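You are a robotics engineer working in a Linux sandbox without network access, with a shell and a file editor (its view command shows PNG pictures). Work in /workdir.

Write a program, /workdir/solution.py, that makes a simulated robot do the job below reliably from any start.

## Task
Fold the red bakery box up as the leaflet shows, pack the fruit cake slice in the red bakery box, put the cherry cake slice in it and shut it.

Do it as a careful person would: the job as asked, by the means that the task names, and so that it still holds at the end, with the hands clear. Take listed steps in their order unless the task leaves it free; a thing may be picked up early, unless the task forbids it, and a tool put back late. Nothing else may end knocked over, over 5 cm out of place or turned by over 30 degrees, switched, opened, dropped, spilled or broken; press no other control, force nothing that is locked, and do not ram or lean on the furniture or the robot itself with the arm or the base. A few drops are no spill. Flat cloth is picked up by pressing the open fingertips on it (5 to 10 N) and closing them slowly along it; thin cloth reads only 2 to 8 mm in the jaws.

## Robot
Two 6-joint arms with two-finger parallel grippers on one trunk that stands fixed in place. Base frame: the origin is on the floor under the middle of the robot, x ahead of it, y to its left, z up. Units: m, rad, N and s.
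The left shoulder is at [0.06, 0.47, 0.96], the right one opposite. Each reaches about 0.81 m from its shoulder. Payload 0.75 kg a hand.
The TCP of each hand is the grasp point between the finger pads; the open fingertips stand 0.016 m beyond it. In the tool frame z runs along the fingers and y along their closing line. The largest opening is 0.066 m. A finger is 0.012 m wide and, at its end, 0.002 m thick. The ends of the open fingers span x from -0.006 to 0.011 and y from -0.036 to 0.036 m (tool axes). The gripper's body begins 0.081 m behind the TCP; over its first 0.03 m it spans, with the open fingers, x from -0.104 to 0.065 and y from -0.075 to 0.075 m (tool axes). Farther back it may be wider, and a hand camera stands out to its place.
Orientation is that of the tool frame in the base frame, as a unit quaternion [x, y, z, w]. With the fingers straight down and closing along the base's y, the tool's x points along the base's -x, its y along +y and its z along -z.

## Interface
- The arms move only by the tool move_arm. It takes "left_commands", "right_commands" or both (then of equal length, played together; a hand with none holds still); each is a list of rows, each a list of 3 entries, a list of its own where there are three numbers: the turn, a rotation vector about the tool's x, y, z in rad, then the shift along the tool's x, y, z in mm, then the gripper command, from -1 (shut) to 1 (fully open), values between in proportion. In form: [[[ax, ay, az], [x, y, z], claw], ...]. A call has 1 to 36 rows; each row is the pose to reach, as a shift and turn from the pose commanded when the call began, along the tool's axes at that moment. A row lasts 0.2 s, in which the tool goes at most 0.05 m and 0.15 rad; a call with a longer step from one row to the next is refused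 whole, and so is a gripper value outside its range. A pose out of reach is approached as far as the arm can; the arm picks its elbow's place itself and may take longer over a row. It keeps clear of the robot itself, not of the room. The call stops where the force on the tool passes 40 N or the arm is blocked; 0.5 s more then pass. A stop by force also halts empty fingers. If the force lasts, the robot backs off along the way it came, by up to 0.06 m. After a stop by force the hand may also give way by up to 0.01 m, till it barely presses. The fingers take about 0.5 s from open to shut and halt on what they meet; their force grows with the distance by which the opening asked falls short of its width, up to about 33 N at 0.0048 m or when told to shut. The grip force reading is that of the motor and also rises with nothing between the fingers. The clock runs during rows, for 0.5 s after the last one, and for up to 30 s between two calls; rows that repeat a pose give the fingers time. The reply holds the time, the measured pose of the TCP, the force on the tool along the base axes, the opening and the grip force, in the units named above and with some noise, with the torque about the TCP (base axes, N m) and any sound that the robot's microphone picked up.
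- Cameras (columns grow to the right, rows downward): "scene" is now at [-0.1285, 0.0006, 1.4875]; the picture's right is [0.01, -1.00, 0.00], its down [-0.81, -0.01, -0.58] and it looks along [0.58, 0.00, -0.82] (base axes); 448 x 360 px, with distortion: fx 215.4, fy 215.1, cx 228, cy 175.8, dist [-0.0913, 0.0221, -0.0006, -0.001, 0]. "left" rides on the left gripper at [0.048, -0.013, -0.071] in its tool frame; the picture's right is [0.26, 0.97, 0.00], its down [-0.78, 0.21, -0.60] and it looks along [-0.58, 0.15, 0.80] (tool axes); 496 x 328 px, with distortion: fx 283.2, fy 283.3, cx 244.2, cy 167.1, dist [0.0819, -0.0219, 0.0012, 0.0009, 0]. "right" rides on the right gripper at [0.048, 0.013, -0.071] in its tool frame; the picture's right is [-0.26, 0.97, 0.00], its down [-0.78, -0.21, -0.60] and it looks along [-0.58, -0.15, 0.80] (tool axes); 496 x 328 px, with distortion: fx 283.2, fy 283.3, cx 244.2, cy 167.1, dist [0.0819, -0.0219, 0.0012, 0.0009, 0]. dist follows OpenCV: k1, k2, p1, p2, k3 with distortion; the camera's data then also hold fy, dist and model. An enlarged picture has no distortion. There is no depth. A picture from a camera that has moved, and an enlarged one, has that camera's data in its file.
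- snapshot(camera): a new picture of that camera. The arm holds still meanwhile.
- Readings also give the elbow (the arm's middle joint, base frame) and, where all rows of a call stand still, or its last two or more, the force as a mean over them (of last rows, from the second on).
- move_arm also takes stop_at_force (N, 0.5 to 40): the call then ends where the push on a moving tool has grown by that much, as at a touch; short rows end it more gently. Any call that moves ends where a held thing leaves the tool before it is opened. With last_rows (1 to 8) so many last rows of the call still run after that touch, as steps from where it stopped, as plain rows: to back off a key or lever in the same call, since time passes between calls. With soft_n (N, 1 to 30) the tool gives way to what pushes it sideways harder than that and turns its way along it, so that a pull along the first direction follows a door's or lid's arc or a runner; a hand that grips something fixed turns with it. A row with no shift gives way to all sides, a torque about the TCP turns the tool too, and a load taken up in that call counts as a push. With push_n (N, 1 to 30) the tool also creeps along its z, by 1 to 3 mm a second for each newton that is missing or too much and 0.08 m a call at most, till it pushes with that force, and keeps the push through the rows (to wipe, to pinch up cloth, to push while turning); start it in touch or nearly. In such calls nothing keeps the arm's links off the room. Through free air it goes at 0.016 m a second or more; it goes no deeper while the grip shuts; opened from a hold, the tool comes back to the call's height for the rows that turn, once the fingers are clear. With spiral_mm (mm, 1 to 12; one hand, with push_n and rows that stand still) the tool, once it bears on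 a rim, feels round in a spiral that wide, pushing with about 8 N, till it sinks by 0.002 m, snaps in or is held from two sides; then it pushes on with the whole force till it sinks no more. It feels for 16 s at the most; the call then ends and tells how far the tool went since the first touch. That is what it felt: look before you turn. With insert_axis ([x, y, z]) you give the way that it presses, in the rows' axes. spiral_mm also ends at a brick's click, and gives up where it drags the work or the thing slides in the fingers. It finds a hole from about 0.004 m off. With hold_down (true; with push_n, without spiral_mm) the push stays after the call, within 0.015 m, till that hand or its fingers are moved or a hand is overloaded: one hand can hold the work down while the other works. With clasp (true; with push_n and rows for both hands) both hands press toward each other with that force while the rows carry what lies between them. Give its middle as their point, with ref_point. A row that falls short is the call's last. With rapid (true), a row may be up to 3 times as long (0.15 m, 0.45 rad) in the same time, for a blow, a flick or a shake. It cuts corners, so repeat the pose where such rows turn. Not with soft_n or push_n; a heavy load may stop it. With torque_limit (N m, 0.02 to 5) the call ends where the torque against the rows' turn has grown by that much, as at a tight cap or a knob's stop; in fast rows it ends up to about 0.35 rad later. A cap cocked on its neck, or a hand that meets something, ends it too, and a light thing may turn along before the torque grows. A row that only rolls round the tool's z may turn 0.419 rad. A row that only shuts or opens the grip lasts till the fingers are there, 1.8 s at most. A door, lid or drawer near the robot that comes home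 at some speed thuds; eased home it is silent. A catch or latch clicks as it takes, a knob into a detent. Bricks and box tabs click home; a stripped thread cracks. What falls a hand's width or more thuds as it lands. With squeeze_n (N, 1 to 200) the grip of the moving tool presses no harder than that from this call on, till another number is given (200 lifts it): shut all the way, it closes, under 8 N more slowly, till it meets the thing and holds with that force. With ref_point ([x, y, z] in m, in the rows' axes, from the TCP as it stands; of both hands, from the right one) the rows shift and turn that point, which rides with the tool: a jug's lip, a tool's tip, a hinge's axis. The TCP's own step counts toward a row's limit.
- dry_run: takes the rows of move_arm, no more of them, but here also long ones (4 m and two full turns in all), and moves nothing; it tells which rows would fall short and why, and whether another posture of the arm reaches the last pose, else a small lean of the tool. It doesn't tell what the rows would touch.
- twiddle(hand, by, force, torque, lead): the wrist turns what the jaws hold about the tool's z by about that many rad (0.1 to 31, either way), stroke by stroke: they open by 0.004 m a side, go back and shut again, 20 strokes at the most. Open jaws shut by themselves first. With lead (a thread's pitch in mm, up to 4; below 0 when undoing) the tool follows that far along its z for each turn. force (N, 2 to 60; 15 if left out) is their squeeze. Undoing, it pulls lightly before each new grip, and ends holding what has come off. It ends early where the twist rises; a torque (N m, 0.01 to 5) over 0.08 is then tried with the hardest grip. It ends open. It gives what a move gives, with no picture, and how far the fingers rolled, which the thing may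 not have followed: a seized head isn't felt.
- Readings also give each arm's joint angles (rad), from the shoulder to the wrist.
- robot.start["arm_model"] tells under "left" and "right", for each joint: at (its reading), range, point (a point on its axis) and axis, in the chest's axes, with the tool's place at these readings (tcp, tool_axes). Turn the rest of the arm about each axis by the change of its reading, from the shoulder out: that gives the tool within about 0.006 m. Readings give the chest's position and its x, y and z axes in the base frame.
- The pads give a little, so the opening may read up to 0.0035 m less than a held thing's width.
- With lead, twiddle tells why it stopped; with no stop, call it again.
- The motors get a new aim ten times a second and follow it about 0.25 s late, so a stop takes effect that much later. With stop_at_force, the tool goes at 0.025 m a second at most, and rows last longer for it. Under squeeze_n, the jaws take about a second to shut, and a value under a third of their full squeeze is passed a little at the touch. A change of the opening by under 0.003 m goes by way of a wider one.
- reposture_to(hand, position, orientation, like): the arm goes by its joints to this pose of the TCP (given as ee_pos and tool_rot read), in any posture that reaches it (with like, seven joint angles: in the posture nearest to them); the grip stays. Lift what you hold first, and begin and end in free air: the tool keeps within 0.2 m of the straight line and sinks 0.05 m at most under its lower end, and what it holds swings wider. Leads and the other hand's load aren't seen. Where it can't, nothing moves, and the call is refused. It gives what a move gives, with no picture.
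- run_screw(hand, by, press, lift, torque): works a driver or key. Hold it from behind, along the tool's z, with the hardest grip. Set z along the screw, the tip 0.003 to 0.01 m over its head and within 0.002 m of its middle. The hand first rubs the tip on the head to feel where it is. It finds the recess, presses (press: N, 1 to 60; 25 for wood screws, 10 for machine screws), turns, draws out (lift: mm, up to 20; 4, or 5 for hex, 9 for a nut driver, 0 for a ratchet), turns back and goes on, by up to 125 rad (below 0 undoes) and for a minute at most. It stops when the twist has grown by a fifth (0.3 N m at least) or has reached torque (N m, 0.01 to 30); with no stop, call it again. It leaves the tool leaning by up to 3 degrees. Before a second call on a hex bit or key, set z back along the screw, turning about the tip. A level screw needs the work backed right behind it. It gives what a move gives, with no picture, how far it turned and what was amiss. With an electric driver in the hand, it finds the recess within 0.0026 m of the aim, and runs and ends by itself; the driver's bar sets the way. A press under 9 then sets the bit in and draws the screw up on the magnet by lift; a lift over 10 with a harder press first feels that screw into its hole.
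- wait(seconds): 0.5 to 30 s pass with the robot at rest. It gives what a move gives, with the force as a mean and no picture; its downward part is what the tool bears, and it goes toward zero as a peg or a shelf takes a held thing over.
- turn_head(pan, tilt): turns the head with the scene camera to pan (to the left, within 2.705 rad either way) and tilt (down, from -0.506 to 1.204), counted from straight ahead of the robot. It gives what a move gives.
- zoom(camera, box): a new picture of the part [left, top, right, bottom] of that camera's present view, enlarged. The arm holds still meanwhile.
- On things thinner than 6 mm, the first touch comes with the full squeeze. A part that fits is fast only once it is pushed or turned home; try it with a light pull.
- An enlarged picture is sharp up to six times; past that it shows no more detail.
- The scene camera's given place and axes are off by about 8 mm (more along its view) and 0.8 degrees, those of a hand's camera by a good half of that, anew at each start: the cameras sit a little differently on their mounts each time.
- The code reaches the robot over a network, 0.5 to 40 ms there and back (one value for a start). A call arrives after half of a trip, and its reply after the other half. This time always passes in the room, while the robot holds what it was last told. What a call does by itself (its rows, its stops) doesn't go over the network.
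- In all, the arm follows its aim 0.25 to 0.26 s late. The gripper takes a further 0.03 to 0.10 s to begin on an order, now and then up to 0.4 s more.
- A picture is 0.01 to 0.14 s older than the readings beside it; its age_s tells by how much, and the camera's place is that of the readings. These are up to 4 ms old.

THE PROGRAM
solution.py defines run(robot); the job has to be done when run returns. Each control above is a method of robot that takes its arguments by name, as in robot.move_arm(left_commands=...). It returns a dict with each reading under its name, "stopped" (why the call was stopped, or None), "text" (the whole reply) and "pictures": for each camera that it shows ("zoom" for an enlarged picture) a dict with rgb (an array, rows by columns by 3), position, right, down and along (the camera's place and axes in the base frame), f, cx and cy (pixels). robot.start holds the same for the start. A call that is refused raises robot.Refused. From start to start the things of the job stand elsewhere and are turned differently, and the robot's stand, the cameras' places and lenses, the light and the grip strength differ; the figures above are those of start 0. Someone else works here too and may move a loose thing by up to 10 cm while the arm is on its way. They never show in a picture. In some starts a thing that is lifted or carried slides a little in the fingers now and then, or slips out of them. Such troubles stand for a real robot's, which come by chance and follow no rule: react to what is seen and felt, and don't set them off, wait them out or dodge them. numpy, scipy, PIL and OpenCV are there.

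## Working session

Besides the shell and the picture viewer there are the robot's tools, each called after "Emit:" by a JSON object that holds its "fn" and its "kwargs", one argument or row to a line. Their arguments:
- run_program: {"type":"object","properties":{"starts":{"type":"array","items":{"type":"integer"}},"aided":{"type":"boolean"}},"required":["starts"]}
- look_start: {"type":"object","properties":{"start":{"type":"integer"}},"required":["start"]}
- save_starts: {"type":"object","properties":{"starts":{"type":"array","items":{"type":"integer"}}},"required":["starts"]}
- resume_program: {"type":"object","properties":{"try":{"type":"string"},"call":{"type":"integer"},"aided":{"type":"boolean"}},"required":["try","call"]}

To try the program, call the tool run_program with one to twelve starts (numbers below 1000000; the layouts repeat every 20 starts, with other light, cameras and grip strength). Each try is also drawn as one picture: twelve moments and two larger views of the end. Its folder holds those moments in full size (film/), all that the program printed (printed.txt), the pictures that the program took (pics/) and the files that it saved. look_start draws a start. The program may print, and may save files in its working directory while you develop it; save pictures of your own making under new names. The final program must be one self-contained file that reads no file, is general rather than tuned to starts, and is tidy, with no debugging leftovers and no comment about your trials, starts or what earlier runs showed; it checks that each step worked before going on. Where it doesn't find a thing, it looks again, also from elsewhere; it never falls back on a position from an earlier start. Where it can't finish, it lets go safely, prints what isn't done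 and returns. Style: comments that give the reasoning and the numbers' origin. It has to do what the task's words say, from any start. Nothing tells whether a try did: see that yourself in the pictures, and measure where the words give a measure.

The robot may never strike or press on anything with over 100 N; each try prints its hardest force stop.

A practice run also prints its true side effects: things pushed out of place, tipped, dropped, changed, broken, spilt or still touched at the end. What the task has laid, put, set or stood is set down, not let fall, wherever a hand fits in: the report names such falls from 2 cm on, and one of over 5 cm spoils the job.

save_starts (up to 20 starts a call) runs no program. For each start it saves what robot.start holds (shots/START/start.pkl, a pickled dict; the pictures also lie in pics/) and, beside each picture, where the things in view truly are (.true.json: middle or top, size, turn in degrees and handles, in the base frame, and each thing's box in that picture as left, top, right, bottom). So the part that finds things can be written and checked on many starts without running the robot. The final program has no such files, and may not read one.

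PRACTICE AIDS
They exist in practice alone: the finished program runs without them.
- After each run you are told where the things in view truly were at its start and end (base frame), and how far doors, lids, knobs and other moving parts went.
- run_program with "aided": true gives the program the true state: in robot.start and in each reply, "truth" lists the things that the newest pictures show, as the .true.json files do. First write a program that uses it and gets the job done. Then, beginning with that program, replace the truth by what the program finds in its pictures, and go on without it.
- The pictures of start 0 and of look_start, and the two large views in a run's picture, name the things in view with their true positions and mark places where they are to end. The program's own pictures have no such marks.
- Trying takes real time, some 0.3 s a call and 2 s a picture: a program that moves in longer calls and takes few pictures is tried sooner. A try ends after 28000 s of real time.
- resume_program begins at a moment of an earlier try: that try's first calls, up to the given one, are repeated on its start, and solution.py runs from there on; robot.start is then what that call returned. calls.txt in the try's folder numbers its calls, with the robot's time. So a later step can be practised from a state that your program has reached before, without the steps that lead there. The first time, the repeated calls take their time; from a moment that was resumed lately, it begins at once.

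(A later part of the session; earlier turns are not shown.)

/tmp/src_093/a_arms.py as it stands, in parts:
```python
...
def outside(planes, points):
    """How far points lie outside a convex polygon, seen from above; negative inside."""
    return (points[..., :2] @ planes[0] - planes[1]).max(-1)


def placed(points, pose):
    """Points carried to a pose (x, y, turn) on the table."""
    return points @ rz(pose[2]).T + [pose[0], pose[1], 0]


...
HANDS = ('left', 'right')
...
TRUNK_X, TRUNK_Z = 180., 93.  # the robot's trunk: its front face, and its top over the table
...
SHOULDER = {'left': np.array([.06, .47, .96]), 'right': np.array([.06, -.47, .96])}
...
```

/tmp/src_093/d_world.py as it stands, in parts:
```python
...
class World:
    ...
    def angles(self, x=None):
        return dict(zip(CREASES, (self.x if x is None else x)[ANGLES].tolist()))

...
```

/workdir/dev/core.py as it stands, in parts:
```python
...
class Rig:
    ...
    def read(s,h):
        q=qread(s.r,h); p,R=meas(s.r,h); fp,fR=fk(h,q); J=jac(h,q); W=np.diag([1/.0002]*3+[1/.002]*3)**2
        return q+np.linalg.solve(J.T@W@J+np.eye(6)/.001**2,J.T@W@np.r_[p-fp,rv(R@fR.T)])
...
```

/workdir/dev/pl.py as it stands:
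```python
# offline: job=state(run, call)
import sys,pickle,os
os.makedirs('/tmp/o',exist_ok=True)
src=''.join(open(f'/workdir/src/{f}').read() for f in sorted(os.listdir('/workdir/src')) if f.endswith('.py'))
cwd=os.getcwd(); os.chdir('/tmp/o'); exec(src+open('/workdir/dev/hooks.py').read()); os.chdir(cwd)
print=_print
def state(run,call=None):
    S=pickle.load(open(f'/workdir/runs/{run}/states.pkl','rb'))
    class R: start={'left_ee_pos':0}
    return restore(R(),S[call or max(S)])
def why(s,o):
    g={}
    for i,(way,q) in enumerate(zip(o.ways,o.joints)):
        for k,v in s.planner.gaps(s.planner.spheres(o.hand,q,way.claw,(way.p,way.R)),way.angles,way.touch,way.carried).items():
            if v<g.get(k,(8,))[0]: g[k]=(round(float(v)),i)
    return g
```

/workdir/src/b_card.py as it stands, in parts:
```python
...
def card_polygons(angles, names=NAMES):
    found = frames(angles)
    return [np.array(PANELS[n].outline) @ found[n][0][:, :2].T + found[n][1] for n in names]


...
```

Emit:
{"fn": "run_program", "kwargs": {
  "starts": [21,22,23,25,26,29,31,38],
  "aided": true
}}

```text
start 21: the program ran to its end; ended at 466 s after 354 calls; force stops 1, the hardest at 40 N; side effects: sb box is still touched; picture: runs/096_start21/film.png
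truly, at the start (base frame, m): red bakery box middle [0.359, 0.229, 0.741], turned 59.0 degrees; fruit cake slice middle [0.481, -0.058, 0.76], turned -54.0 degrees; red bakery box inside top [0.357, 0.229, 0.743], turned 59.0 degrees; cherry cake slice middle [0.556, -0.009, 0.76], turned -61.0 degrees; red bakery box right side middle [0.412, 0.316, 0.741], turned to -0.0 degrees (shut 90.0, open 0.0); red bakery box leaflet middle [0.536, 0.493, 0.873], turned -48.0 degrees; red bakery box right back ear middle [0.327, 0.367, 0.741], turned to 0.0 degrees (shut 90.0, open 0.0); red bakery box right front ear middle [0.497, 0.264, 0.741], turned to -0.0 degrees (shut 90.0, open 0.0); red bakery box back wall middle [0.274, 0.281, 0.741], turned to -0.0 degrees (shut 90.0, open 0.0); red bakery box front wall middle [0.444, 0.177, 0.741], turned to -0.0 degrees (shut 90.0, open 0.0); red bakery box right lid wing middle [0.238, 0.409, 0.741], turned to 0.0 degrees (shut 90.0, open 0.0); red bakery box wall top middle [0.469, 0.162, 0.741], turned to -0.0 degrees (shut 90.0, open 0.0); red bakery box lid middle [0.193, 0.33, 0.741], turned to 0.0 degrees (shut 90.0, open 0.0); red bakery box inner wall middle [0.493, 0.147, 0.741], turned to 0.0 degrees (shut 90.0, open 0.0); red bakery box left side middle [0.305, 0.141, 0.741], turned to -0.0 degrees (shut 90.0, open 0.0); red bakery box left back ear middle [0.221, 0.193, 0.741], turned to 0.0 degrees (shut 90.0, open 0.0)
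truly, at the end (base frame, m): red bakery box middle [0.354, 0.203, 0.741], turned 10.0 degrees; fruit cake slice middle [0.481, -0.058, 0.76], turned -54.0 degrees; red bakery box inside top [0.354, 0.205, 0.743], turned 10.0 degrees; cherry cake slice middle [0.556, -0.009, 0.76], turned -61.0 degrees; red bakery box left side middle [0.275, 0.189, 0.767], turned to 81.5 degrees (shut 90.0, open 0.0); red bakery box right side middle [0.434, 0.217, 0.767], turned to 80.4 degrees (shut 90.0, open 0.0); red bakery box left front ear middle [0.316, 0.119, 0.771], turned to 78.6 degrees (shut 90.0, open 0.0); red bakery box right front ear middle [0.418, 0.138, 0.771], turned to 81.5 degrees (shut 90.0, open 0.0); red bakery box inner wall middle [0.381, 0.048, 0.742], turned to -0.1 degrees (shut 90.0, open 0.0); red bakery box back wall middle [0.337, 0.302, 0.741], turned to 0.1 degrees (shut 90.0, open 0.0); red bakery box front wall middle [0.371, 0.105, 0.742], turned to 0.3 degrees (shut 90.0, open 0.0); red bakery box wall top middle [0.376, 0.076, 0.742], turned to -0.0 degrees (shut 90.0, open 0.0); red bakery box left back ear middle [0.258, 0.287, 0.767], turned to -0.2 degrees (shut 90.0, open 0.0); red bakery box right back ear middle [0.417, 0.315, 0.767], turned to -0.5 degrees (shut 90.0, open 0.0); serving board middle [0.519, -0.034, 0.745], turned -57.0 degrees; red bakery box lid middle [0.321, 0.395, 0.742], turned to -0.1 degrees (shut 90.0, open 0.0)
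truly, parts that move: red bakery box right side turns from 90 (shut) to 0 (open) degrees: -0 at the start, -0 to 138.1 on the way, 80.4 at the end; red bakery box right back ear turns from 90 (shut) to 0 (open) degrees: 0 at the start, -7.1 to 0.3 on the way, -0.5 at the end; red bakery box right front ear turns from 90 (shut) to 0 (open) degrees: -0 at the start, -7.2 to 140.8 on the way, 81.5 at the end; red bakery box back wall turns from 90 (shut) to 0 (open) degrees: -0 at the start, -0.2 to 0.2 on the way, 0.1 at the end; red bakery box front wall turns from 90 (shut) to 0 (open) degrees: -0 at the start, -0 to 14.6 on the way, 0.3 at the end; red bakery box right lid wing turns from 90 (shut) to 0 (open) degrees: 0 at the start, 0 to 0.1 on the way, 0.1 at the end; red bakery box wall top turns from 90 (shut) to 0 (open) degrees: -0 at the start, -0.1 to 11.4 on the way, -0 at the end; red bakery box lid turns from 90 (shut) to 0 (open) degrees: 0 at the start, -0.1 to 0.1 on the way, -0.1 at the end
raising sideR: stopped in row 14 (right hand): the force on the tool passed its limit at 4

start 22: the program ran to its end; ended at 461 s after 383 calls; force stops 1, the hardest at 40 N; side effects: none; picture: runs/096_start22/film.png
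truly, at the start (base frame, m): red bakery box middle [0.352, 0.206, 0.741], turned 58.0 degrees; fruit cake slice middle [0.472, -0.037, 0.76], turned -44.0 degrees; red bakery box inside top [0.351, 0.207, 0.743], turned 58.0 degrees; cherry cake slice middle [0.538, 0.025, 0.76], turned -51.0 degrees; red bakery box right side middle [0.407, 0.292, 0.741], turned to -0.0 degrees (shut 90.0, open 0.0); red bakery box right back ear middle [0.323, 0.345, 0.741], turned to 0.0 degrees (shut 90.0, open 0.0); red bakery box leaflet middle [0.59, 0.429, 0.873], turned -39.0 degrees; red bakery box back wall middle [0.268, 0.259, 0.741], turned to -0.0 degrees (shut 90.0, open 0.0); red bakery box right front ear middle [0.491, 0.238, 0.741], turned to -0.0 degrees (shut 90.0, open 0.0); red bakery box right lid wing middle [0.234, 0.388, 0.741], turned to 0.0 degrees (shut 90.0, open 0.0); red bakery box left front ear middle [0.382, 0.066, 0.741], turned to -0.0 degrees (shut 90.0, open 0.0); red bakery box front wall middle [0.437, 0.152, 0.741], turned to -0.0 degrees (shut 90.0, open 0.0); red bakery box lid middle [0.188, 0.309, 0.741], turned to 0.0 degrees (shut 90.0, open 0.0); red bakery box left side middle [0.298, 0.119, 0.741], turned to -0.0 degrees (shut 90.0, open 0.0); red bakery box wall top middle [0.461, 0.137, 0.741], turned to -0.0 degrees (shut 90.0, open 0.0); red bakery box left back ear middle [0.214, 0.172, 0.741], turned to 0.0 degrees (shut 90.0, open 0.0)
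truly, at the end (base frame, m): red bakery box middle [0.324, 0.178, 0.741], turned 6.0 degrees; fruit cake slice middle [0.472, -0.037, 0.76], turned -44.0 degrees; red bakery box inside top [0.324, 0.18, 0.743], turned 6.0 degrees; cherry cake slice middle [0.538, 0.025, 0.76], turned -51.0 degrees; red bakery box leaflet middle [0.59, 0.429, 0.873], turned -39.0 degrees; red bakery box right back ear middle [0.394, 0.285, 0.767], turned to -0.3 degrees (shut 90.0, open 0.0); red bakery box right lid wing middle [0.395, 0.383, 0.742], turned to 0.1 degrees (shut 90.0, open 0.0); red bakery box lid middle [0.305, 0.371, 0.741], turned to -0.0 degrees (shut 90.0, open 0.0); red bakery box lid flap middle [0.296, 0.461, 0.742], turned to 0.0 degrees (shut 90.0, open 0.0); red bakery box back wall middle [0.314, 0.277, 0.741], turned to 0.0 degrees (shut 90.0, open 0.0); red bakery box left back ear middle [0.233, 0.269, 0.766], turned to -0.8 degrees (shut 90.0, open 0.0); red bakery box right side middle [0.404, 0.186, 0.767], turned to 81.8 degrees (shut 90.0, open 0.0); red bakery box left lid wing middle [0.214, 0.365, 0.742], turned to 0.2 degrees (shut 90.0, open 0.0); red bakery box left side middle [0.243, 0.17, 0.767], turned to 79.5 degrees (shut 90.0, open 0.0); red bakery box right front ear middle [0.383, 0.107, 0.771], turned to 79.7 degrees (shut 90.0, open 0.0)
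truly, parts that move: red bakery box right side turns from 90 (shut) to 0 (open) degrees: -0 at the start, -0 to 140 on the way, 81.8 at the end; red bakery box right back ear turns from 90 (shut) to 0 (open) degrees: 0 at the start, -11.2 to 0.2 on the way, -0.3 at the end; red bakery box back wall turns from 90 (shut) to 0 (open) degrees: -0 at the start, -0.4 to 0.2 on the way, 0 at the end; red bakery box right front ear turns from 90 (shut) to 0 (open) degrees: -0 at the start, -11.2 to 137.8 on the way, 79.7 at the end; red bakery box right lid wing turns from 90 (shut) to 0 (open) degrees: 0 at the start, 0 to 0.1 on the way, 0.1 at the end; red bakery box left front ear turns from 90 (shut) to 0 (open) degrees: -0 at the start, -3.8 to 136.2 on the way, 78.8 at the end; red bakery box front wall turns from 90 (shut) to 0 (open) degrees: -0 at the start, -0 to 16 on the way, 1.6 at the end; red bakery box lid turns from 90 (shut) to 0 (open) degrees: 0 at the start, -0.2 to 0.2 on the way, -0 at the end
raising sideL: stopped in row 5 (right hand): the force on the tool passed its limit at 40
raising the front wall: there is no place for the box at which the hands reach it
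raising the front wall: there is no place for the box at which the hands reach it
raising the front wall: there is no place for the box at which the hands reach it
raising the front wall: there is no place for the box at which the hands reach it

start 23: the program ran to its end; ended at 683 s after 523 calls; force stops 1, the hardest at 40 N; side effects: none; picture: runs/096_start23/film.png
truly, at the start (base frame, m): red bakery box middle [0.408, 0.216, 0.741], turned 56.0 degrees; fruit cake slice middle [0.512, -0.055, 0.76], turned -64.0 degrees; red bakery box inside top [0.407, 0.217, 0.743], turned 56.0 degrees; cherry cake slice middle [0.595, -0.02, 0.76], turned -71.0 degrees; red bakery box right back ear middle [0.383, 0.356, 0.741], turned to 0.0 degrees (shut 90.0, open 0.0); red bakery box back wall middle [0.325, 0.272, 0.741], turned to -0.0 degrees (shut 90.0, open 0.0); red bakery box right side middle [0.465, 0.3, 0.741], turned to -0.0 degrees (shut 90.0, open 0.0); red bakery box right lid wing middle [0.296, 0.402, 0.741], turned to 0.0 degrees (shut 90.0, open 0.0); red bakery box lid middle [0.247, 0.324, 0.741], turned to 0.0 degrees (shut 90.0, open 0.0); red bakery box left back ear middle [0.269, 0.187, 0.741], turned to 0.0 degrees (shut 90.0, open 0.0); red bakery box left side middle [0.351, 0.131, 0.741], turned to -0.0 degrees (shut 90.0, open 0.0); red bakery box left lid wing middle [0.193, 0.25, 0.741], turned to 0.0 degrees (shut 90.0, open 0.0); red bakery box right front ear middle [0.548, 0.244, 0.741], turned to -0.0 degrees (shut 90.0, open 0.0); red bakery box front wall middle [0.491, 0.16, 0.741], turned to -0.0 degrees (shut 90.0, open 0.0); red bakery box leaflet middle [0.633, 0.41, 0.873], turned -38.0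 degrees; red bakery box wall top middle [0.515, 0.144, 0.741], turned to -0.0 degrees (shut 90.0, open 0.0)
truly, at the end (base frame, m): red bakery box middle [0.362, 0.074, 0.741], turned -4.0 degrees; red bakery box leaflet middle [0.633, 0.41, 0.873], turned -38.0 degrees; red bakery box back wall middle [0.367, 0.148, 0.767], turned to 90.3 degrees (shut 90.0, open 0.0); red bakery box lid middle [0.362, 0.079, 0.79], turned to 91.6 degrees (shut 90.0, open 0.0)
truly, parts that move: red bakery box right back ear turns from 90 (shut) to 0 (open) degrees: 0 at the start, -13 to 144.1 on the way, 89.8 at the end; red bakery box back wall turns from 90 (shut) to 0 (open) degrees: -0 at the start, -0.3 to 90.5 on the way, 90.3 at the end; red bakery box right side turns from 90 (shut) to 0 (open) degrees: -0 at the start, -0 to 140.9 on the way, 89.4 at the end; red bakery box right lid wing turns from 90 (shut) to 0 (open) degrees: 0 at the start, 0 to 172 on the way, 100.3 at the end; red bakery box lid turns from 90 (shut) to 0 (open) degrees: 0 at the start, -0.2 to 91.6 on the way, 91.6 at the end; red bakery box left back ear turns from 90 (shut) to 0 (open) degrees: 0 at the start, -9.2 to 136.7 on the way, 89.8 at the end; red bakery box left side turns from 90 (shut) to 0 (open) degrees: -0 at the start, -0 to 139.1 on the way, 89.4 at the end; red bakery box left lid wing turns from 90 (shut) to 0 (open) degrees: 0 at the start, 0 to 168.5 on the way, 97.9 at the end
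raising the front wall: stopped in row 6 (right hand): the force on the tool passed its li

start 25: the program ran to its end; ended at 429 s after 388 calls; force stops 5, the hardest at 40 N; side effects: none; picture: runs/096_start25/film.png
truly, at the start (base frame, m): red bakery box middle [0.349, 0.092, 0.741], turned 44.0 degrees; fruit cake slice middle [0.532, -0.085, 0.76], turned -38.0 degrees; red bakery box inside top [0.348, 0.093, 0.743], turned 44.0 degrees; cherry cake slice middle [0.591, -0.017, 0.76], turned -45.0 degrees; red bakery box right back ear middle [0.353, 0.234, 0.741], turned to 0.0 degrees (shut 90.0, open 0.0); red bakery box right side middle [0.422, 0.163, 0.741], turned to -0.0 degrees (shut 90.0, open 0.0); red bakery box back wall middle [0.279, 0.163, 0.741], turned to -0.0 degrees (shut 90.0, open 0.0); red bakery box left front ear middle [0.346, -0.051, 0.741], turned to -0.0 degrees (shut 90.0, open 0.0); red bakery box right lid wing middle [0.276, 0.297, 0.741], turned to 0.0 degrees (shut 90.0, open 0.0); red bakery box right front ear middle [0.492, 0.091, 0.741], turned to -0.0 degrees (shut 90.0, open 0.0); red bakery box lid middle [0.213, 0.231, 0.741], turned to 0.0 degrees (shut 90.0, open 0.0); red bakery box left side middle [0.276, 0.02, 0.741], turned to -0.0 degrees (shut 90.0, open 0.0); red bakery box front wall middle [0.419, 0.02, 0.741], turned to -0.0 degrees (shut 90.0, open 0.0); red bakery box inner wall middle [0.459, -0.021, 0.741], turned to -0.0 degrees (shut 90.0, open 0.0); red bakery box wall top middle [0.439, 0.0, 0.741], turned to -0.0 degrees (shut 90.0, open 0.0); red bakery box left back ear middle [0.207, 0.092, 0.741], turned to 0.0 degrees (shut 90.0, open 0.0)
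truly, at the end (base frame, m): red bakery box middle [0.354, 0.108, 0.742], turned 8.0 degrees; fruit cake slice middle [0.533, -0.087, 0.76], turned -37.0 degrees; red bakery box inside top [0.354, 0.11, 0.743], turned 8.0 degrees; cherry cake slice middle [0.592, -0.018, 0.76], turned -44.0 degrees; red bakery box leaflet middle [0.555, 0.503, 0.873], turned -45.0 degrees; red bakery box lid flap middle [0.316, 0.389, 0.742], turned to 0.0 degrees (shut 90.0, open 0.0); red bakery box right lid wing middle [0.418, 0.316, 0.742], turned to 0.1 degrees (shut 90.0, open 0.0); red bakery box lid middle [0.328, 0.3, 0.741], turned to 0.0 degrees (shut 90.0, open 0.0); red bakery box right back ear middle [0.417, 0.217, 0.767], turned to -0.4 degrees (shut 90.0, open 0.0); red bakery box left lid wing middle [0.237, 0.291, 0.742], turned to 0.1 degrees (shut 90.0, open 0.0); red bakery box left back ear middle [0.264, 0.196, 0.767], turned to -0.4 degrees (shut 90.0, open 0.0); red bakery box back wall middle [0.341, 0.207, 0.742], turned to -0.0 degrees (shut 90.0, open 0.0); red bakery box right side middle [0.431, 0.118, 0.767], turned to 88.9 degrees (shut 90.0, open 0.0)
truly, parts that move: red bakery box right back ear turns from 90 (shut) to 0 (open) degrees: 0 at the start, -13.2 to 0.1 on the way, -0.4 at the end; red bakery box right side turns from 90 (shut) to 0 (open) degrees: -0 at the start, -0 to 141 on the way, 88.9 at the end; red bakery box back wall turns from 90 (shut) to 0 (open) degrees: -0 at the start, -0.3 to 2.4 on the way, -0 at the end; red bakery box left front ear turns from 90 (shut) to 0 (open) degrees: -0 at the start, -7.6 to 138.8 on the way, 89.6 at the end; red bakery box right lid wing turns from 90 (shut) to 0 (open) degrees: 0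 at the start, 0 to 0.2 on the way, 0.1 at the end; red bakery box right front ear turns from 90 (shut) to 0 (open) degrees: -0 at the start, -13.2 to 136.8 on the way, 89.6 at the end; red bakery box lid turns from 90 (shut) to 0 (open) degrees: 0 at the start, -0.2 to 0.4 on the way, 0 at the end; red bakery box left side turns from 90 (shut) to 0 (open) degrees: -0 at the start, -0 to 138.3 on the way, 88.9 at the end
locking the front wall: stopped in row 7 (right hand): the force on the tool passed its li
locking the front wall: stopped in row 7 (right hand): the force on the tool passed its li
locking the front wall: stopped in row 7 (right hand): the force on the tool passed its li
locking the front wall: stopped in row 7 (right hand): the force on the tool passed its li
locking the front wall: stopped in row 7 (right hand): the force on the tool passed its li

start 26: the program ran to its end; ended at 620 s after 450 calls; force stops 0; side effects: none; picture: runs/096_start26/film.png
truly, at the start (base frame, m): red bakery box middle [0.375, 0.222, 0.741], turned 29.0 degrees; fruit cake slice middle [0.521, -0.076, 0.76], turned -72.0 degrees; red bakery box inside top [0.374, 0.224, 0.743], turned 29.0 degrees; cherry cake slice middle [0.608, -0.053, 0.76], turned -79.0 degrees; red bakery box left side middle [0.286, 0.172, 0.741], turned to -0.0 degrees (shut 90.0, open 0.0); red bakery box left front ear middle [0.336, 0.085, 0.741], turned to -0.0 degrees (shut 90.0, open 0.0); red bakery box front wall middle [0.424, 0.135, 0.741], turned to -0.0 degrees (shut 90.0, open 0.0); red bakery box left back ear middle [0.238, 0.258, 0.741], turned to 0.0 degrees (shut 90.0, open 0.0); red bakery box wall top middle [0.439, 0.11, 0.741], turned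 to -0.0 degrees (shut 90.0, open 0.0); red bakery box back wall middle [0.326, 0.309, 0.741], turned to -0.0 degrees (shut 90.0, open 0.0); red bakery box inner wall middle [0.453, 0.085, 0.741], turned to 0.0 degrees (shut 90.0, open 0.0); red bakery box right side middle [0.464, 0.272, 0.741], turned to -0.0 degrees (shut 90.0, open 0.0); red bakery box right front ear middle [0.513, 0.185, 0.741], turned to -0.0 degrees (shut 90.0, open 0.0); red bakery box left lid wing middle [0.199, 0.349, 0.741], turned to 0.0 degrees (shut 90.0, open 0.0); red bakery box right back ear middle [0.415, 0.359, 0.741], turned to 0.0 degrees (shut 90.0, open 0.0); red bakery box lid middle [0.28, 0.391, 0.741], turned to 0.0 degrees (shut 90.0, open 0.0)
truly, at the end (base frame, m): red bakery box leaflet middle [0.673, 0.347, 0.873], turned -39.0 degrees; red bakery box back wall middle [0.366, 0.147, 0.767], turned to 87.7 degrees (shut 90.0, open 0.0); red bakery box lid middle [0.362, 0.079, 0.79], turned to 94.0 degrees (shut 90.0, open 0.0)
truly, parts that move: red bakery box left side turns from 90 (shut) to 0 (open) degrees: -0 at the start, -0 to 139 on the way, 89.6 at the end; red bakery box left front ear turns from 90 (shut) to 0 (open) degrees: -0 at the start, -9.1 to 136.5 on the way, 89.6 at the end; red bakery box front wall turns from 90 (shut) to 0 (open) degrees: -0 at the start, -0.1 to 92.5 on the way, 89.5 at the end; red bakery box left back ear turns from 90 (shut) to 0 (open) degrees: 0 at the start, -9.1 to 137.9 on the way, 89.4 at the end; red bakery box wall top turns from 90 (shut) to 0 (open) degrees: -0 at the start, -0.1 to 97.4 on the way, 81.5 at the end; red bakery box back wall turns from 90 (shut) to 0 (open) degrees: -0 at the start,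 -0.5 to 90.5 on the way, 87.7 at the end; red bakery box inner wall turns from 90 (shut) to 0 (open) degrees: 0 at the start, 0 to 100.7 on the way, 97.6 at the end; red bakery box right side turns from 90 (shut) to 0 (open) degrees: -0 at the start, -0 to 135.6 on the way, 89.6 at the end

start 29: the program ran to its end; ended at 609 s after 502 calls; force stops 1, the hardest at 40 N; side effects: fruit cake slice was let fall 5 cm into its place; picture: runs/096_start29/film.png
truly, at the start (base frame, m): red bakery box middle [0.418, 0.147, 0.741], turned 13.0 degrees; fruit cake slice middle [0.531, -0.103, 0.76], turned -60.0 degrees; red bakery box inside top [0.417, 0.149, 0.743], turned 13.0 degrees; cherry cake slice middle [0.611, -0.062, 0.76], turned -67.0 degrees; red bakery box back wall middle [0.395, 0.244, 0.741], turned to -0.0 degrees (shut 90.0, open 0.0); red bakery box left back ear middle [0.296, 0.221, 0.741], turned to 0.0 degrees (shut 90.0, open 0.0); red bakery box left side middle [0.318, 0.124, 0.741], turned to -0.0 degrees (shut 90.0, open 0.0); red bakery box lid middle [0.374, 0.336, 0.741], turned to 0.0 degrees (shut 90.0, open 0.0); red bakery box left lid wing middle [0.285, 0.319, 0.741], turned to 0.0 degrees (shut 90.0, open 0.0); red bakery box right back ear middle [0.495, 0.267, 0.741], turned to 0.0 degrees (shut 90.0, open 0.0); red bakery box right side middle [0.517, 0.17, 0.741], turned to -0.0 degrees (shut 90.0, open 0.0); red bakery box front wall middle [0.44, 0.05, 0.741], turned to -0.0 degrees (shut 90.0, open 0.0); red bakery box left front ear middle [0.341, 0.027, 0.741], turned to -0.0 degrees (shut 90.0, open 0.0); red bakery box right lid wing middle [0.463, 0.36, 0.741], turned to 0.0 degrees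 (shut 90.0, open 0.0); red bakery box wall top middle [0.446, 0.022, 0.741], turned to -0.0 degrees (shut 90.0, open 0.0); red bakery box right front ear middle [0.54, 0.072, 0.741], turned to -0.0 degrees (shut 90.0, open 0.0)
truly, at the end (base frame, m): red bakery box middle [0.355, 0.027, 0.741], turned -2.0 degrees; fruit cake slice middle [0.472, 0.008, 0.75], turned -98.0 degrees; red bakery box inside top [0.355, 0.028, 0.743], turned -2.0 degrees; cherry cake slice middle [0.611, -0.062, 0.76], turned -67.0 degrees; red bakery box lid flap middle [0.365, 0.258, 0.864], turned to 55.3 degrees (shut 90.0, open 0.0); red bakery box right lid wing middle [0.431, 0.192, 0.819], turned to 99.7 degrees (shut 90.0, open 0.0); red bakery box left lid wing middle [0.294, 0.197, 0.819], turned to 99.6 degrees (shut 90.0, open 0.0); red bakery box lid middle [0.363, 0.203, 0.802], turned to 15.2 degrees (shut 90.0, open 0.0); red bakery box leaflet middle [0.66, 0.39, 0.873], turned -39.0 degrees; red bakery box back wall middle [0.36, 0.125, 0.751], turned to 21.7 degrees (shut 90.0, open 0.0); red bakery box right back ear middle [0.407, 0.1, 0.767], turned to 81.6 degrees (shut 90.0, open 0.0); red bakery box left back ear middle [0.31, 0.104, 0.768], turned to 80.1 degrees (shut 90.0, open 0.0)
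truly, parts that move: red bakery box back wall turns from 90 (shut) to 0 (open) degrees: -0 at the start, -0.7 to 90.5 on the way, 21.7 at the end; red bakery box left back ear turns from 90 (shut) to 0 (open) degrees: 0 at the start, -7.6 to 138.1 on the way, 80.1 at the end; red bakery box left side turns from 90 (shut) to 0 (open) degrees: -0 at the start, -0 to 138.3 on the way, 88.7 at the end; red bakery box lid turns from 90 (shut) to 0 (open) degrees: 0 at the start, -0.2 to 37.6 on the way, 15.2 at the end; red bakery box left lid wing turns from 90 (shut) to 0 (open) degrees: 0 at the start, 0 to 172 on the way, 99.6 at the end; red bakery box right back ear turns from 90 (shut) to 0 (open) degrees: 0 at the start, -2.3 to 141.1 on the way, 81.6 at the end; red bakery box right side turns from 90 (shut) to 0 (open) degrees: -0 at the start, -0 to 135.5 on the way, 89.1 at the end; red bakery box front wall turns from 90 (shut) to 0 (open) degrees: -0 at the start, -0 to 90.5 on the way, 89.6 at the end
raising sideL: stopped in row 2 (left hand): the force on the tool passed its limit at 40 
packing the fruit cake slice: stopped in row 5 (right hand): the held thing left the tool;
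packing the fruit cake slice: stopped in row 13 (right hand): the held thing left the tool
packing the fruit cake slice: the fruit cake slice is not in view
packing the fruit cake slice: the fruit cake slice is not in view
packing the fruit cake slice: the fruit cake slice is not in view
packing the fruit cake slice: the fruit cake slice is not in view

start 31: the program ran to its end; ended at 636 s after 515 calls; force stops 4, the hardest at 48 N; side effects: sb box is still touched; picture: runs/096_start31/film.png
truly, at the start (base frame, m): red bakery box middle [0.326, 0.133, 0.741], turned 55.0 degrees; fruit cake slice middle [0.49, -0.087, 0.76], turned -48.0 degrees; red bakery box inside top [0.325, 0.134, 0.743], turned 55.0 degrees; cherry cake slice middle [0.56, -0.03, 0.76], turned -55.0 degrees; red bakery box left front ear middle [0.351, -0.008, 0.741], turned to -0.0 degrees (shut 90.0, open 0.0); red bakery box right side middle [0.384, 0.217, 0.741], turned to -0.0 degrees (shut 90.0, open 0.0); red bakery box left side middle [0.268, 0.049, 0.741], turned to -0.0 degrees (shut 90.0, open 0.0); red bakery box right back ear middle [0.303, 0.273, 0.741], turned to 0.0 degrees (shut 90.0, open 0.0); red bakery box wall top middle [0.432, 0.06, 0.741], turned to -0.0 degrees (shut 90.0, open 0.0); red bakery box inner wall middle [0.456, 0.044, 0.741], turned to 0.0 degrees (shut 90.0, open 0.0); red bakery box right front ear middle [0.467, 0.16, 0.741], turned to -0.0 degrees (shut 90.0, open 0.0); red bakery box front wall middle [0.409, 0.076, 0.741], turned to -0.0 degrees (shut 90.0, open 0.0); serving board middle [0.525, -0.058, 0.745], turned -51.0 degrees; red bakery box back wall middle [0.244, 0.189, 0.741], turned to -0.0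 degrees (shut 90.0, open 0.0); red bakery box right lid wing middle [0.216, 0.32, 0.741], turned to 0.0 degrees (shut 90.0, open 0.0); red bakery box lid middle [0.167, 0.243, 0.741], turned to 0.0 degrees (shut 90.0, open 0.0)
truly, at the end (base frame, m): red bakery box middle [0.357, 0.085, 0.741], turned 2.0 degrees; fruit cake slice middle [0.49, -0.087, 0.76], turned -48.0 degrees; red bakery box inside top [0.357, 0.087, 0.743], turned 2.0 degrees; cherry cake slice middle [0.56, -0.03, 0.76], turned -55.0 degrees; red bakery box right side middle [0.442, 0.088, 0.766], turned to 70.6 degrees (shut 90.0, open 0.0); red bakery box back wall middle [0.353, 0.185, 0.742], turned to 0.4 degrees (shut 90.0, open 0.0); red bakery box right back ear middle [0.438, 0.188, 0.766], turned to 0.9 degrees (shut 90.0, open 0.0); red bakery box right front ear middle [0.416, 0.015, 0.775], turned to 86.6 degrees (shut 90.0, open 0.0); red bakery box left side middle [0.272, 0.083, 0.766], turned to 72.4 degrees (shut 90.0, open 0.0); red bakery box left back ear middle [0.269, 0.182, 0.766], turned to -1.3 degrees (shut 90.0, open 0.0); red bakery box front wall middle [0.36, -0.004, 0.762], turned to 52.1 degrees (shut 90.0, open 0.0); red bakery box left front ear middle [0.303, 0.009, 0.775], turned to 81.7 degrees (shut 90.0, open 0.0); red bakery box lid middle [0.35, 0.28, 0.742], turned to -0.4 degrees (shut 90.0, open 0.0); red bakery box inner wall middle [0.36, -0.016, 0.811], turned to 53.8 degrees (shut 90.0, open 0.0); red bakery box right lid wing middle [0.441, 0.286, 0.742], turned to 1.3 degrees (shut 90.0, open 0.0); red bakery box left lid wing middle [0.259, 0.28, 0.742], turned to 0.1 degrees (shut 90.0, open 0.0)
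truly, parts that move: red bakery box left front ear turns from 90 (shut) to 0 (open) degrees: -0 at the start, -1.8 to 140.7 on the way, 81.7 at the end; red bakery box right side turns from 90 (shut) to 0 (open) degrees: -0 at the start, -0 to 140 on the way, 70.6 at the end; red bakery box left side turns from 90 (shut) to 0 (open) degrees: -0 at the start, -0 to 135.3 on the way, 72.4 at the end; red bakery box right back ear turns from 90 (shut) to 0 (open) degrees: 0 at the start, -11.1 to 0.9 on the way, 0.9 at the end; red bakery box wall top turns from 90 (shut) to 0 (open) degrees: -0 at the start, -5.3 to 91.1 on the way, 1.5 at the end; red bakery box inner wall turns from 90 (shut) to 0 (open) degrees: 0 at the start, 0 to 111 on the way, 53.8 at the end; red bakery box right front ear turns from 90 (shut) to 0 (open) degrees: -0 at the start, -11.1 to 146.1 on the way, 86.6 at the end; red bakery box front wall turns from 90 (shut) to 0 (open) degrees: -0 at the start, -0.1 to 91.3 on the way, 52.1 at the end
raising sideL: stopped in row 12 (right hand): the force on the tool passed its limit at 4
raising the front wall: stopped in row 5 (right hand): the force on the tool passed its li
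locking the front wall: stopped in row 4 (right hand): the force on the tool passed its li
locking the front wall: stopped in row 4 (right hand): the force on the tool passed its li

start 38: the program ran to its end; ended at 644 s after 472 calls; force stops 0; side effects: none; picture: runs/096_start38/film.png
truly, at the start (base frame, m): red bakery box middle [0.366, 0.154, 0.741], turned 19.0 degrees; fruit cake slice middle [0.493, -0.087, 0.76], turned -44.0 degrees; red bakery box inside top [0.365, 0.156, 0.743], turned 19.0 degrees; cherry cake slice middle [0.559, -0.026, 0.76], turned -51.0 degrees; red bakery box back wall middle [0.334, 0.248, 0.741], turned to -0.0 degrees (shut 90.0, open 0.0); red bakery box right side middle [0.463, 0.187, 0.741], turned to -0.0 degrees (shut 90.0, open 0.0); red bakery box right back ear middle [0.43, 0.281, 0.741], turned to 0.0 degrees (shut 90.0, open 0.0); red bakery box left side middle [0.269, 0.121, 0.741], turned to -0.0 degrees (shut 90.0, open 0.0); red bakery box front wall middle [0.398, 0.06, 0.741], turned to -0.0 degrees (shut 90.0, open 0.0); red bakery box left back ear middle [0.237, 0.215, 0.741], turned to 0.0 degrees (shut 90.0, open 0.0); red bakery box right front ear middle [0.495, 0.092, 0.741], turned to -0.0 degrees (shut 90.0, open 0.0); red bakery box lid middle [0.303, 0.338, 0.741], turned to 0.0 degrees (shut 90.0, open 0.0); red bakery box wall top middle [0.408, 0.032, 0.741], turned to -0.0 degrees (shut 90.0, open 0.0); red bakery box left front ear middle [0.302, 0.026, 0.741], turned to -0.0 degrees (shut 90.0, open 0.0); red bakery box right lid wing middle [0.389, 0.37, 0.741], turned to 0.0 degrees (shut 90.0, open 0.0); red bakery box inner wall middle [0.417, 0.005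, 0.741], turned to 0.0 degrees (shut 90.0, open 0.0)
truly, at the end (base frame, m): red bakery box leaflet middle [0.662, 0.428, 0.873], turned -36.0 degrees; red bakery box back wall middle [0.352, 0.113, 0.767], turned to 87.7 degrees (shut 90.0, open 0.0)
truly, parts that move: red bakery box back wall turns from 90 (shut) to 0 (open) degrees: -0 at the start, -0.3 to 90.5 on the way, 87.7 at the end; red bakery box right side turns from 90 (shut) to 0 (open) degrees: -0 at the start, -0 to 135.1 on the way, 89.5 at the end; red bakery box right back ear turns from 90 (shut) to 0 (open) degrees: 0 at the start, -1.6 to 143.7 on the way, 89.6 at the end; red bakery box left side turns from 90 (shut) to 0 (open) degrees: -0 at the start, -0 to 136.6 on the way, 89.5 at the end; red bakery box front wall turns from 90 (shut) to 0 (open) degrees: -0 at the start, -0.1 to 90.5 on the way, 89.5 at the end; red bakery box left back ear turns from 90 (shut) to 0 (open) degrees: 0 at the start, -4.2 to 141.2 on the way, 89.7 at the end; red bakery box right front ear turns from 90 (shut) to 0 (open) degrees: -0 at the start, -1.7 to 136 on the way, 89.6 at the end; red bakery box lid turns from 90 (shut) to 0 (open) degrees: 0 at the start, -0.7 to 93.8 on the way, 93.8 at the end
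```

```bash
cd /workdir; for d in runs/096_*; do echo "$d: $(grep -c '^==' $d/log.txt) steps; $(grep '^==' $d/log.txt | tail -1)"; grep -E "STUCK|>>|Error|^!!.*stopped" $d/log.txt | cut -c1-130 | head -12; done
```

```text
runs/096_start21: 5 steps; == folding front earL #280 t376 real 468
!! 102 stopped in row 14 (right hand): the force on the tool passed its limit at 40 N (the readings are from after th
>> raising sideR: stopped in row 14 (right hand): the force on the tool passed its limit at 40 N (the readings are from after the 
STUCK it did not take
runs/096_start22: 5 steps; == folding front earL #255 t354 real 463
!! 134 stopped in row 5 (right hand): the force on the tool passed its limit at 40 N (the readings are from after the
>> raising sideL: stopped in row 5 (right hand): the force on the tool passed its limit at 40 N (the readings are from after the s
>> raising the front wall: there is no place for the box at which the hands reach it
>> raising the front wall: there is no place for the box at which the hands reach it
>> raising the front wall: there is no place for the box at which the hands reach it
>> raising the front wall: there is no place for the box at which the hands reach it
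STUCK there is no place for the box at which the hands reach it
runs/096_start23: 17 steps; == shutting the box #523 t683 real 831
!! 225 stopped in row 6 (right hand): the force on the tool passed its limit at 40 N (the readings are from after the
>> raising the front wall: stopped in row 6 (right hand): the force on the tool passed its limit at 40 N (the readings are from af
!! 284 stopped in row 1 (right hand): the held thing left the tool; the commanded pose is now the measured one
!! 508 stopped in row 1 (right hand): the held thing left the tool; the commanded pose is now the measured one
runs/096_start25: 6 steps; == raising the front wall #204 t263 real 335
!! 186 stopped in row 26 (right hand): the held thing left the tool; the commanded pose is now the measured one
!! 225 stopped in row 7 (right hand): the force on the tool passed its limit at 40 N (the readings are from after the
>> locking the front wall: stopped in row 7 (right hand): the force on the tool passed its limit at 40 N (the readings are from af
!! 261 stopped in row 7 (right hand): the force on the tool passed its limit at 40 N (the readings are from after the
>> locking the front wall: stopped in row 7 (right hand): the force on the tool passed its limit at 40 N (the readings are from af
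!! 297 stopped in row 7 (right hand): the force on the tool passed its limit at 40 N (the readings are from after the
>> locking the front wall: stopped in row 7 (right hand): the force on the tool passed its limit at 40 N (the readings are from af
!! 333 stopped in row 7 (right hand): the force on the tool passed its limit at 40 N (the readings are from after the
>> locking the front wall: stopped in row 7 (right hand): the force on the tool passed its limit at 40 N (the readings are from af
!! 371 stopped in row 7 (right hand): the force on the tool passed its limit at 40 N (the readings are from after the
>> locking the front wall: stopped in row 7 (right hand): the force on the tool passed its limit at 40 N (the readings are from af
STUCK stopped in row 7 (right hand): the force on the tool passed its limit at 40 N (the readings are from after the stop); the co
runs/096_start26: 17 steps; == shutting the box #450 t620 real 802
!! 236 stopped in row 1 (right hand): the held thing left the tool; the commanded pose is now the measured one
!! 436 stopped in row 1 (right hand): the held thing left the tool; the commanded pose is now the measured one
runs/096_start29: 14 steps; == folding the flap #369 t491 real 665
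!! 31 stopped in row 2 (left hand): the force on the tool passed its limit at 40 N (the readings are from after the 
>> raising sideL: stopped in row 2 (left hand): the force on the tool passed its limit at 40 N (the readings are from after the st
!! 246 stopped in row 1 (right hand): the held thing left the tool; the commanded pose is now the measured one
!! 390 stopped in row 5 (right hand): the held thing left the tool; the commanded pose is now the measured one
>> packing the fruit cake slice: stopped in row 5 (right hand): the held thing left the tool; the commanded pose is now the measur
!! 413 stopped in row 13 (right hand): the held thing left the tool; the commanded pose is now the measured one
>> packing the fruit cake slice: stopped in row 13 (right hand): the held thing left the tool; the commanded pose is now the measu
>> packing the fruit cake slice: the fruit cake slice is not in view
>> packing the fruit cake slice: the fruit cake slice is not in view
>> packing the fruit cake slice: the fruit cake slice is not in view
>> packing the fruit cake slice: the fruit cake slice is not in view
STUCK the fruit cake slice is not in view
runs/096_start31: 6 steps; == raising the front wall #296 t366 real 454
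!! 121 stopped in row 12 (right hand): the force on the tool passed its limit at 40 N (the readings are from after th
>> raising sideL: stopped in row 12 (right hand): the force on the tool passed its limit at 40 N (the readings are from after the 
!! 225 stopped in row 5 (right hand): the force on the tool passed its limit at 48 N (the readings are from after the
>> raising the front wall: stopped in row 5 (right hand): the force on the tool passed its limit at 48 N (the readings are from af
!! 325 stopped in row 1 (right hand): the held thing left the tool; the commanded pose is now the measured one
!! 406 stopped in row 4 (right hand): the force on the tool passed its limit at 40 N (the readings are from after the
>> locking the front wall: stopped in row 4 (right hand): the force on the tool passed its limit at 40 N (the readings are from af
!! 463 stopped in row 4 (right hand): the force on the tool passed its limit at 40 N (the readings are from after the
>> locking the front wall: stopped in row 4 (right hand): the force on the tool passed its limit at 40 N (the readings are from af
STUCK stopped in row 4 (right hand): the force on the tool passed its limit at 40 N (the readings are from after the stop); the co
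runs/096_start38: 17 steps; == shutting the box #472 t644 real 768
!! 458 stopped in row 1 (right hand): the held thing left the tool; the commanded pose is now the measured one
```

```bash
cd /workdir; for s in 21 22; do echo "--- $s"; grep -E "plan|moved|==|>>" runs/096_start$s/log.txt | cut -c1-130 | head -32; done; echo; sed -n '/== folding front earL/,$p' runs/096_start21/log.txt | cut -c1-150 | head -12
```

```text
--- 21
== finding the box #12 t9 real 13
#12 plan l0.5/g55/az180t6[102,0,3] 0s
#37 plan l0.7/g57/az180t6[102,-14,3] 0s
#64 plan l0.8/g61/az180t6[102,0,3] 0s
#92 plan l0.4/g14/az180t40[117,0,17] r2.4/g18/az30t36[-50,0,6] 0s
>> raising sideR: stopped in row 14 (right hand): the force on the tool passed its limit at 40 N (the readings are from after the 
#121 plan l0.8/g61/az180t6[102,0,3] 0s
#148 plan l0.4/g57/az180t40[94,0,51] r1.4/g37/az30t36[-30,0,6] 0s
== raising sideR #169 t170 real 191
#169 plan l0.7/g22/az0t6[-102,-14,3] 0s
#196 plan r3.0/g22/az34t37[-116,-16,16] l0.9/g15/az150t12[30,0,3] 7s
== raising sideL #217 t236 real 269
#226 moved l0.5/g33/az0t0[76,0,27] [330. 160.  -8.] [327. 157.  -8.]  <r 332 152 z2 -8 t0>
#217 plan r1.0/g25/az60t22[90,-109,33] l1.1/g17/az-90t20[76,25,27] 24s
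== folding front earR #245 t277 real 321
#254 moved l0.4/g33/az0t0[76,0,27] [340. 180.   4.] [340. 180.   4.]  <r 344 174 z2 4 t0>
#263 moved l0.4/g33/az0t0[76,0,27] [350. 210.  10.] [349. 209.  10.]  <r 353 204 z2 10 t0>
#245 plan r1.8/g15/az90t37[-92,-109,33] l1.5/g12/az90t10[-76,50,27] 119s
== folding front earL #280 t376 real 468
#280 plan r1.3/g13/az90t32[-16,-170,15] l0.0/g30/az0t0[0,0,3] 0s
#297 plan r1.4/g15/az90t24[-16,-169,11] l-1.0/g30/az0t0[0,0,3] 0s
#308 plan r1.8/g15/az90t24[-16,-169,11] l-1.0/g30/az0t0[0,0,3] 0s
#319 plan r1.9/g16/az67t26[-16,-170,12] l-1.0/g30/az0t0[0,0,3] 0s
#330 plan r2.1/g18/az67t26[-16,-170,12] l-1.0/g30/az0t0[0,0,3] 0s
#343 plan r2.2/g15/az67t26[-16,-169,12] l-1.0/g30/az0t0[0,0,3] 0s
--- 22
== finding the box #12 t8 real 13
#21 moved l0.6/g49/az0t0[0,30,3] [330. 200.  57.] [329. 197.  57.]  <r 327 197 z1 57 t0> <f 472 -37 z20 -44 t0> <c 538 25 z20 -51 
#12 plan l0.5/g61/az180t6[102,0,3] 12s
#48 plan l0.7/g61/az180t6[102,-14,3] 0s
#74 plan l0.5/g33/az180t40[116,0,17] r1.3/g32/az30t36[-30,0,6] 0s
== raising sideR #95 t104 real 129
#95 plan l0.7/g16/az0t6[-102,0,3] 0s
#124 plan r2.1/g17/az18t33[-116,-16,15] l0.7/g15/az150t12[30,0,4] 1s
>> raising sideL: stopped in row 5 (right hand): the force on the tool passed its limit at 40 N (the readings are from after the s
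#153 plan l0.8/g19/az0t6[-102,0,3] 0s
#182 plan r2.7/g22/az18t33[-115,-16,15] l0.7/g15/az150t12[30,0,4] 10s
== raising sideL #203 t221 real 265
#212 moved l0.5/g33/az0t0[76,0,27] [320. 180.   4.] [321. 179.   5.]  <r 319 179 z2 5 t0>
#203 plan r1.7/g14/az90t44[88,-109,33] l0.6/g26/az0t0[76,25,27] 20s
== folding front earR #229 t259 real 320
#238 moved l0.4/g33/az0t0[76,0,27] [340. 210.  16.] [339. 210.  16.]  <r 337 210 z2 16 t0>
#229 plan r1.5/g21/az90t44[-91,-109,33] l2.9/g7/az90t10[-76,50,27] 97s
== folding front earL #255 t354 real 463
#264 moved l0.4/g33/az0t0[76,0,27] [320. 180.   4.] [322. 179.   4.]  <r 320 179 z2 5 t0>
#255 plan r0.5/g25/az90t40[0,-170,17] l0.0/g30/az0t0[0,0,3] 15s
#285 plan r0.7/g25/az90t32[0,-170,15] l0.0/g30/az0t0[0,0,3] 0s
#306 plan r0.9/g23/az90t40[0,-170,17] l0.0/g30/az0t0[0,0,3] 0s
>> raising the front wall: there is no place for the box at which the hands reach it
>> raising the front wall: there is no place for the box at which the hands reach it
>> raising the front wall: there is no place for the box at which the hands reach it
>> raising the front wall: there is no place for the box at which the hands reach it

== folding front earL #280 t376 real 468
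#280 plan r1.3/g13/az90t32[-16,-170,15] l0.0/g30/az0t0[0,0,3] 0s
#293 wait  r[ -16 -141   55] F[ 1  0 -8] w50.1
#297 t398 measured front -1(0) top 0(-0) inner 1(-0) [348. 208.  10.] 
#297 plan r1.4/g15/az90t24[-16,-169,11] l-1.0/g30/az0t0[0,0,3] 0s
#304 wait  r[ -16 -140   53] F[ 1 -1 -7] w50.1
#308 t409 measured front 1(1) top -0(-0) inner 0(-0) [348. 208.  10.] 
#308 plan r1.8/g15/az90t24[-16,-169,11] l-1.0/g30/az0t0[0,0,3] 0s
#315 wait  r[ -17 -140   51] F[ 1  1 -8] w50.1
#319 t418 measured front -0(0) top 0(0) inner 1(0) [348. 208.  10.] 
#319 plan r1.9/g16/az67t26[-16,-170,12] l-1.0/g30/az0t0[0,0,3] 0s
#326 wait  r[ -16 -140   53] F[-1 -3 -8] w50.1
```

```bash
cd /workdir; cat >> dev/pl.py <<'EOF'
def plan_view(s,poses=(),sc=.62):
    im=np.full((int(700*sc),int(900*sc),3),255,np.uint8)
    def px(p): p=np.asarray(p,float); return np.c_[(620-p[:,1])*sc,(800-p[:,0])*sc].astype(np.int32)
    g=np.stack(np.meshgrid(620-np.arange(im.shape[1])/sc,800-np.arange(im.shape[0])/sc),-1)[...,::-1]
    im[outside(s.planner.table,g.reshape(-1,2)).reshape(im.shape[:2])<0]=220
    for k,b in s.planner.blocks.items(): im[outside(b.planes,g.reshape(-1,2)).reshape(im.shape[:2])<0]=(200,160,90)
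    im[g[...,0]<TRUNK_X]//=2
    for h in HANDS:
        for r in (595,730): cv2.circle(im,tuple(px([SHOULDER[h][:2]*1000])[0].tolist()),int(r*sc),(0,0,255) if h=='right' else (0,160,0),1)
    for pose,col in [(s.world.pose,(200,0,0))]+[(np.array(p)*[1,1,np.pi/180],(160,0,200)) for p in poses]:
        for P in card_polygons(s.world.angles()): cv2.polylines(im,[px(placed(P,pose))],True,col,1)
    return im
def grid(ims,cols,name='m'):
    h,w=max(i.shape[0] for i in ims),max(i.shape[1] for i in ims); rows=-(-len(ims)//cols); o=np.zeros((rows*h,cols*w,3),np.uint8)
    for k,i in enumerate(ims): o[k//cols*h:k//cols*h+i.shape[0],k%cols*w:k%cols*w+i.shape[1]]=i if i.ndim==3 else i[...,None]
    cv2.imwrite(f'/workdir/pics/{name}.png',o[...,::-1])
EOF
cat > /tmp/t.py <<'EOF'
exec(open('/workdir/dev/pl.py').read())
grid([plan_view(state('096_start21',12)),plan_view(state('096_start21',217)),plan_view(state('096_start22',306)),plan_view(state('096_start31',12))],2)
print(TRUNK_X,TRUNK_Z)
EOF
python /tmp/t.py
```

```text
180.0 93.0
```

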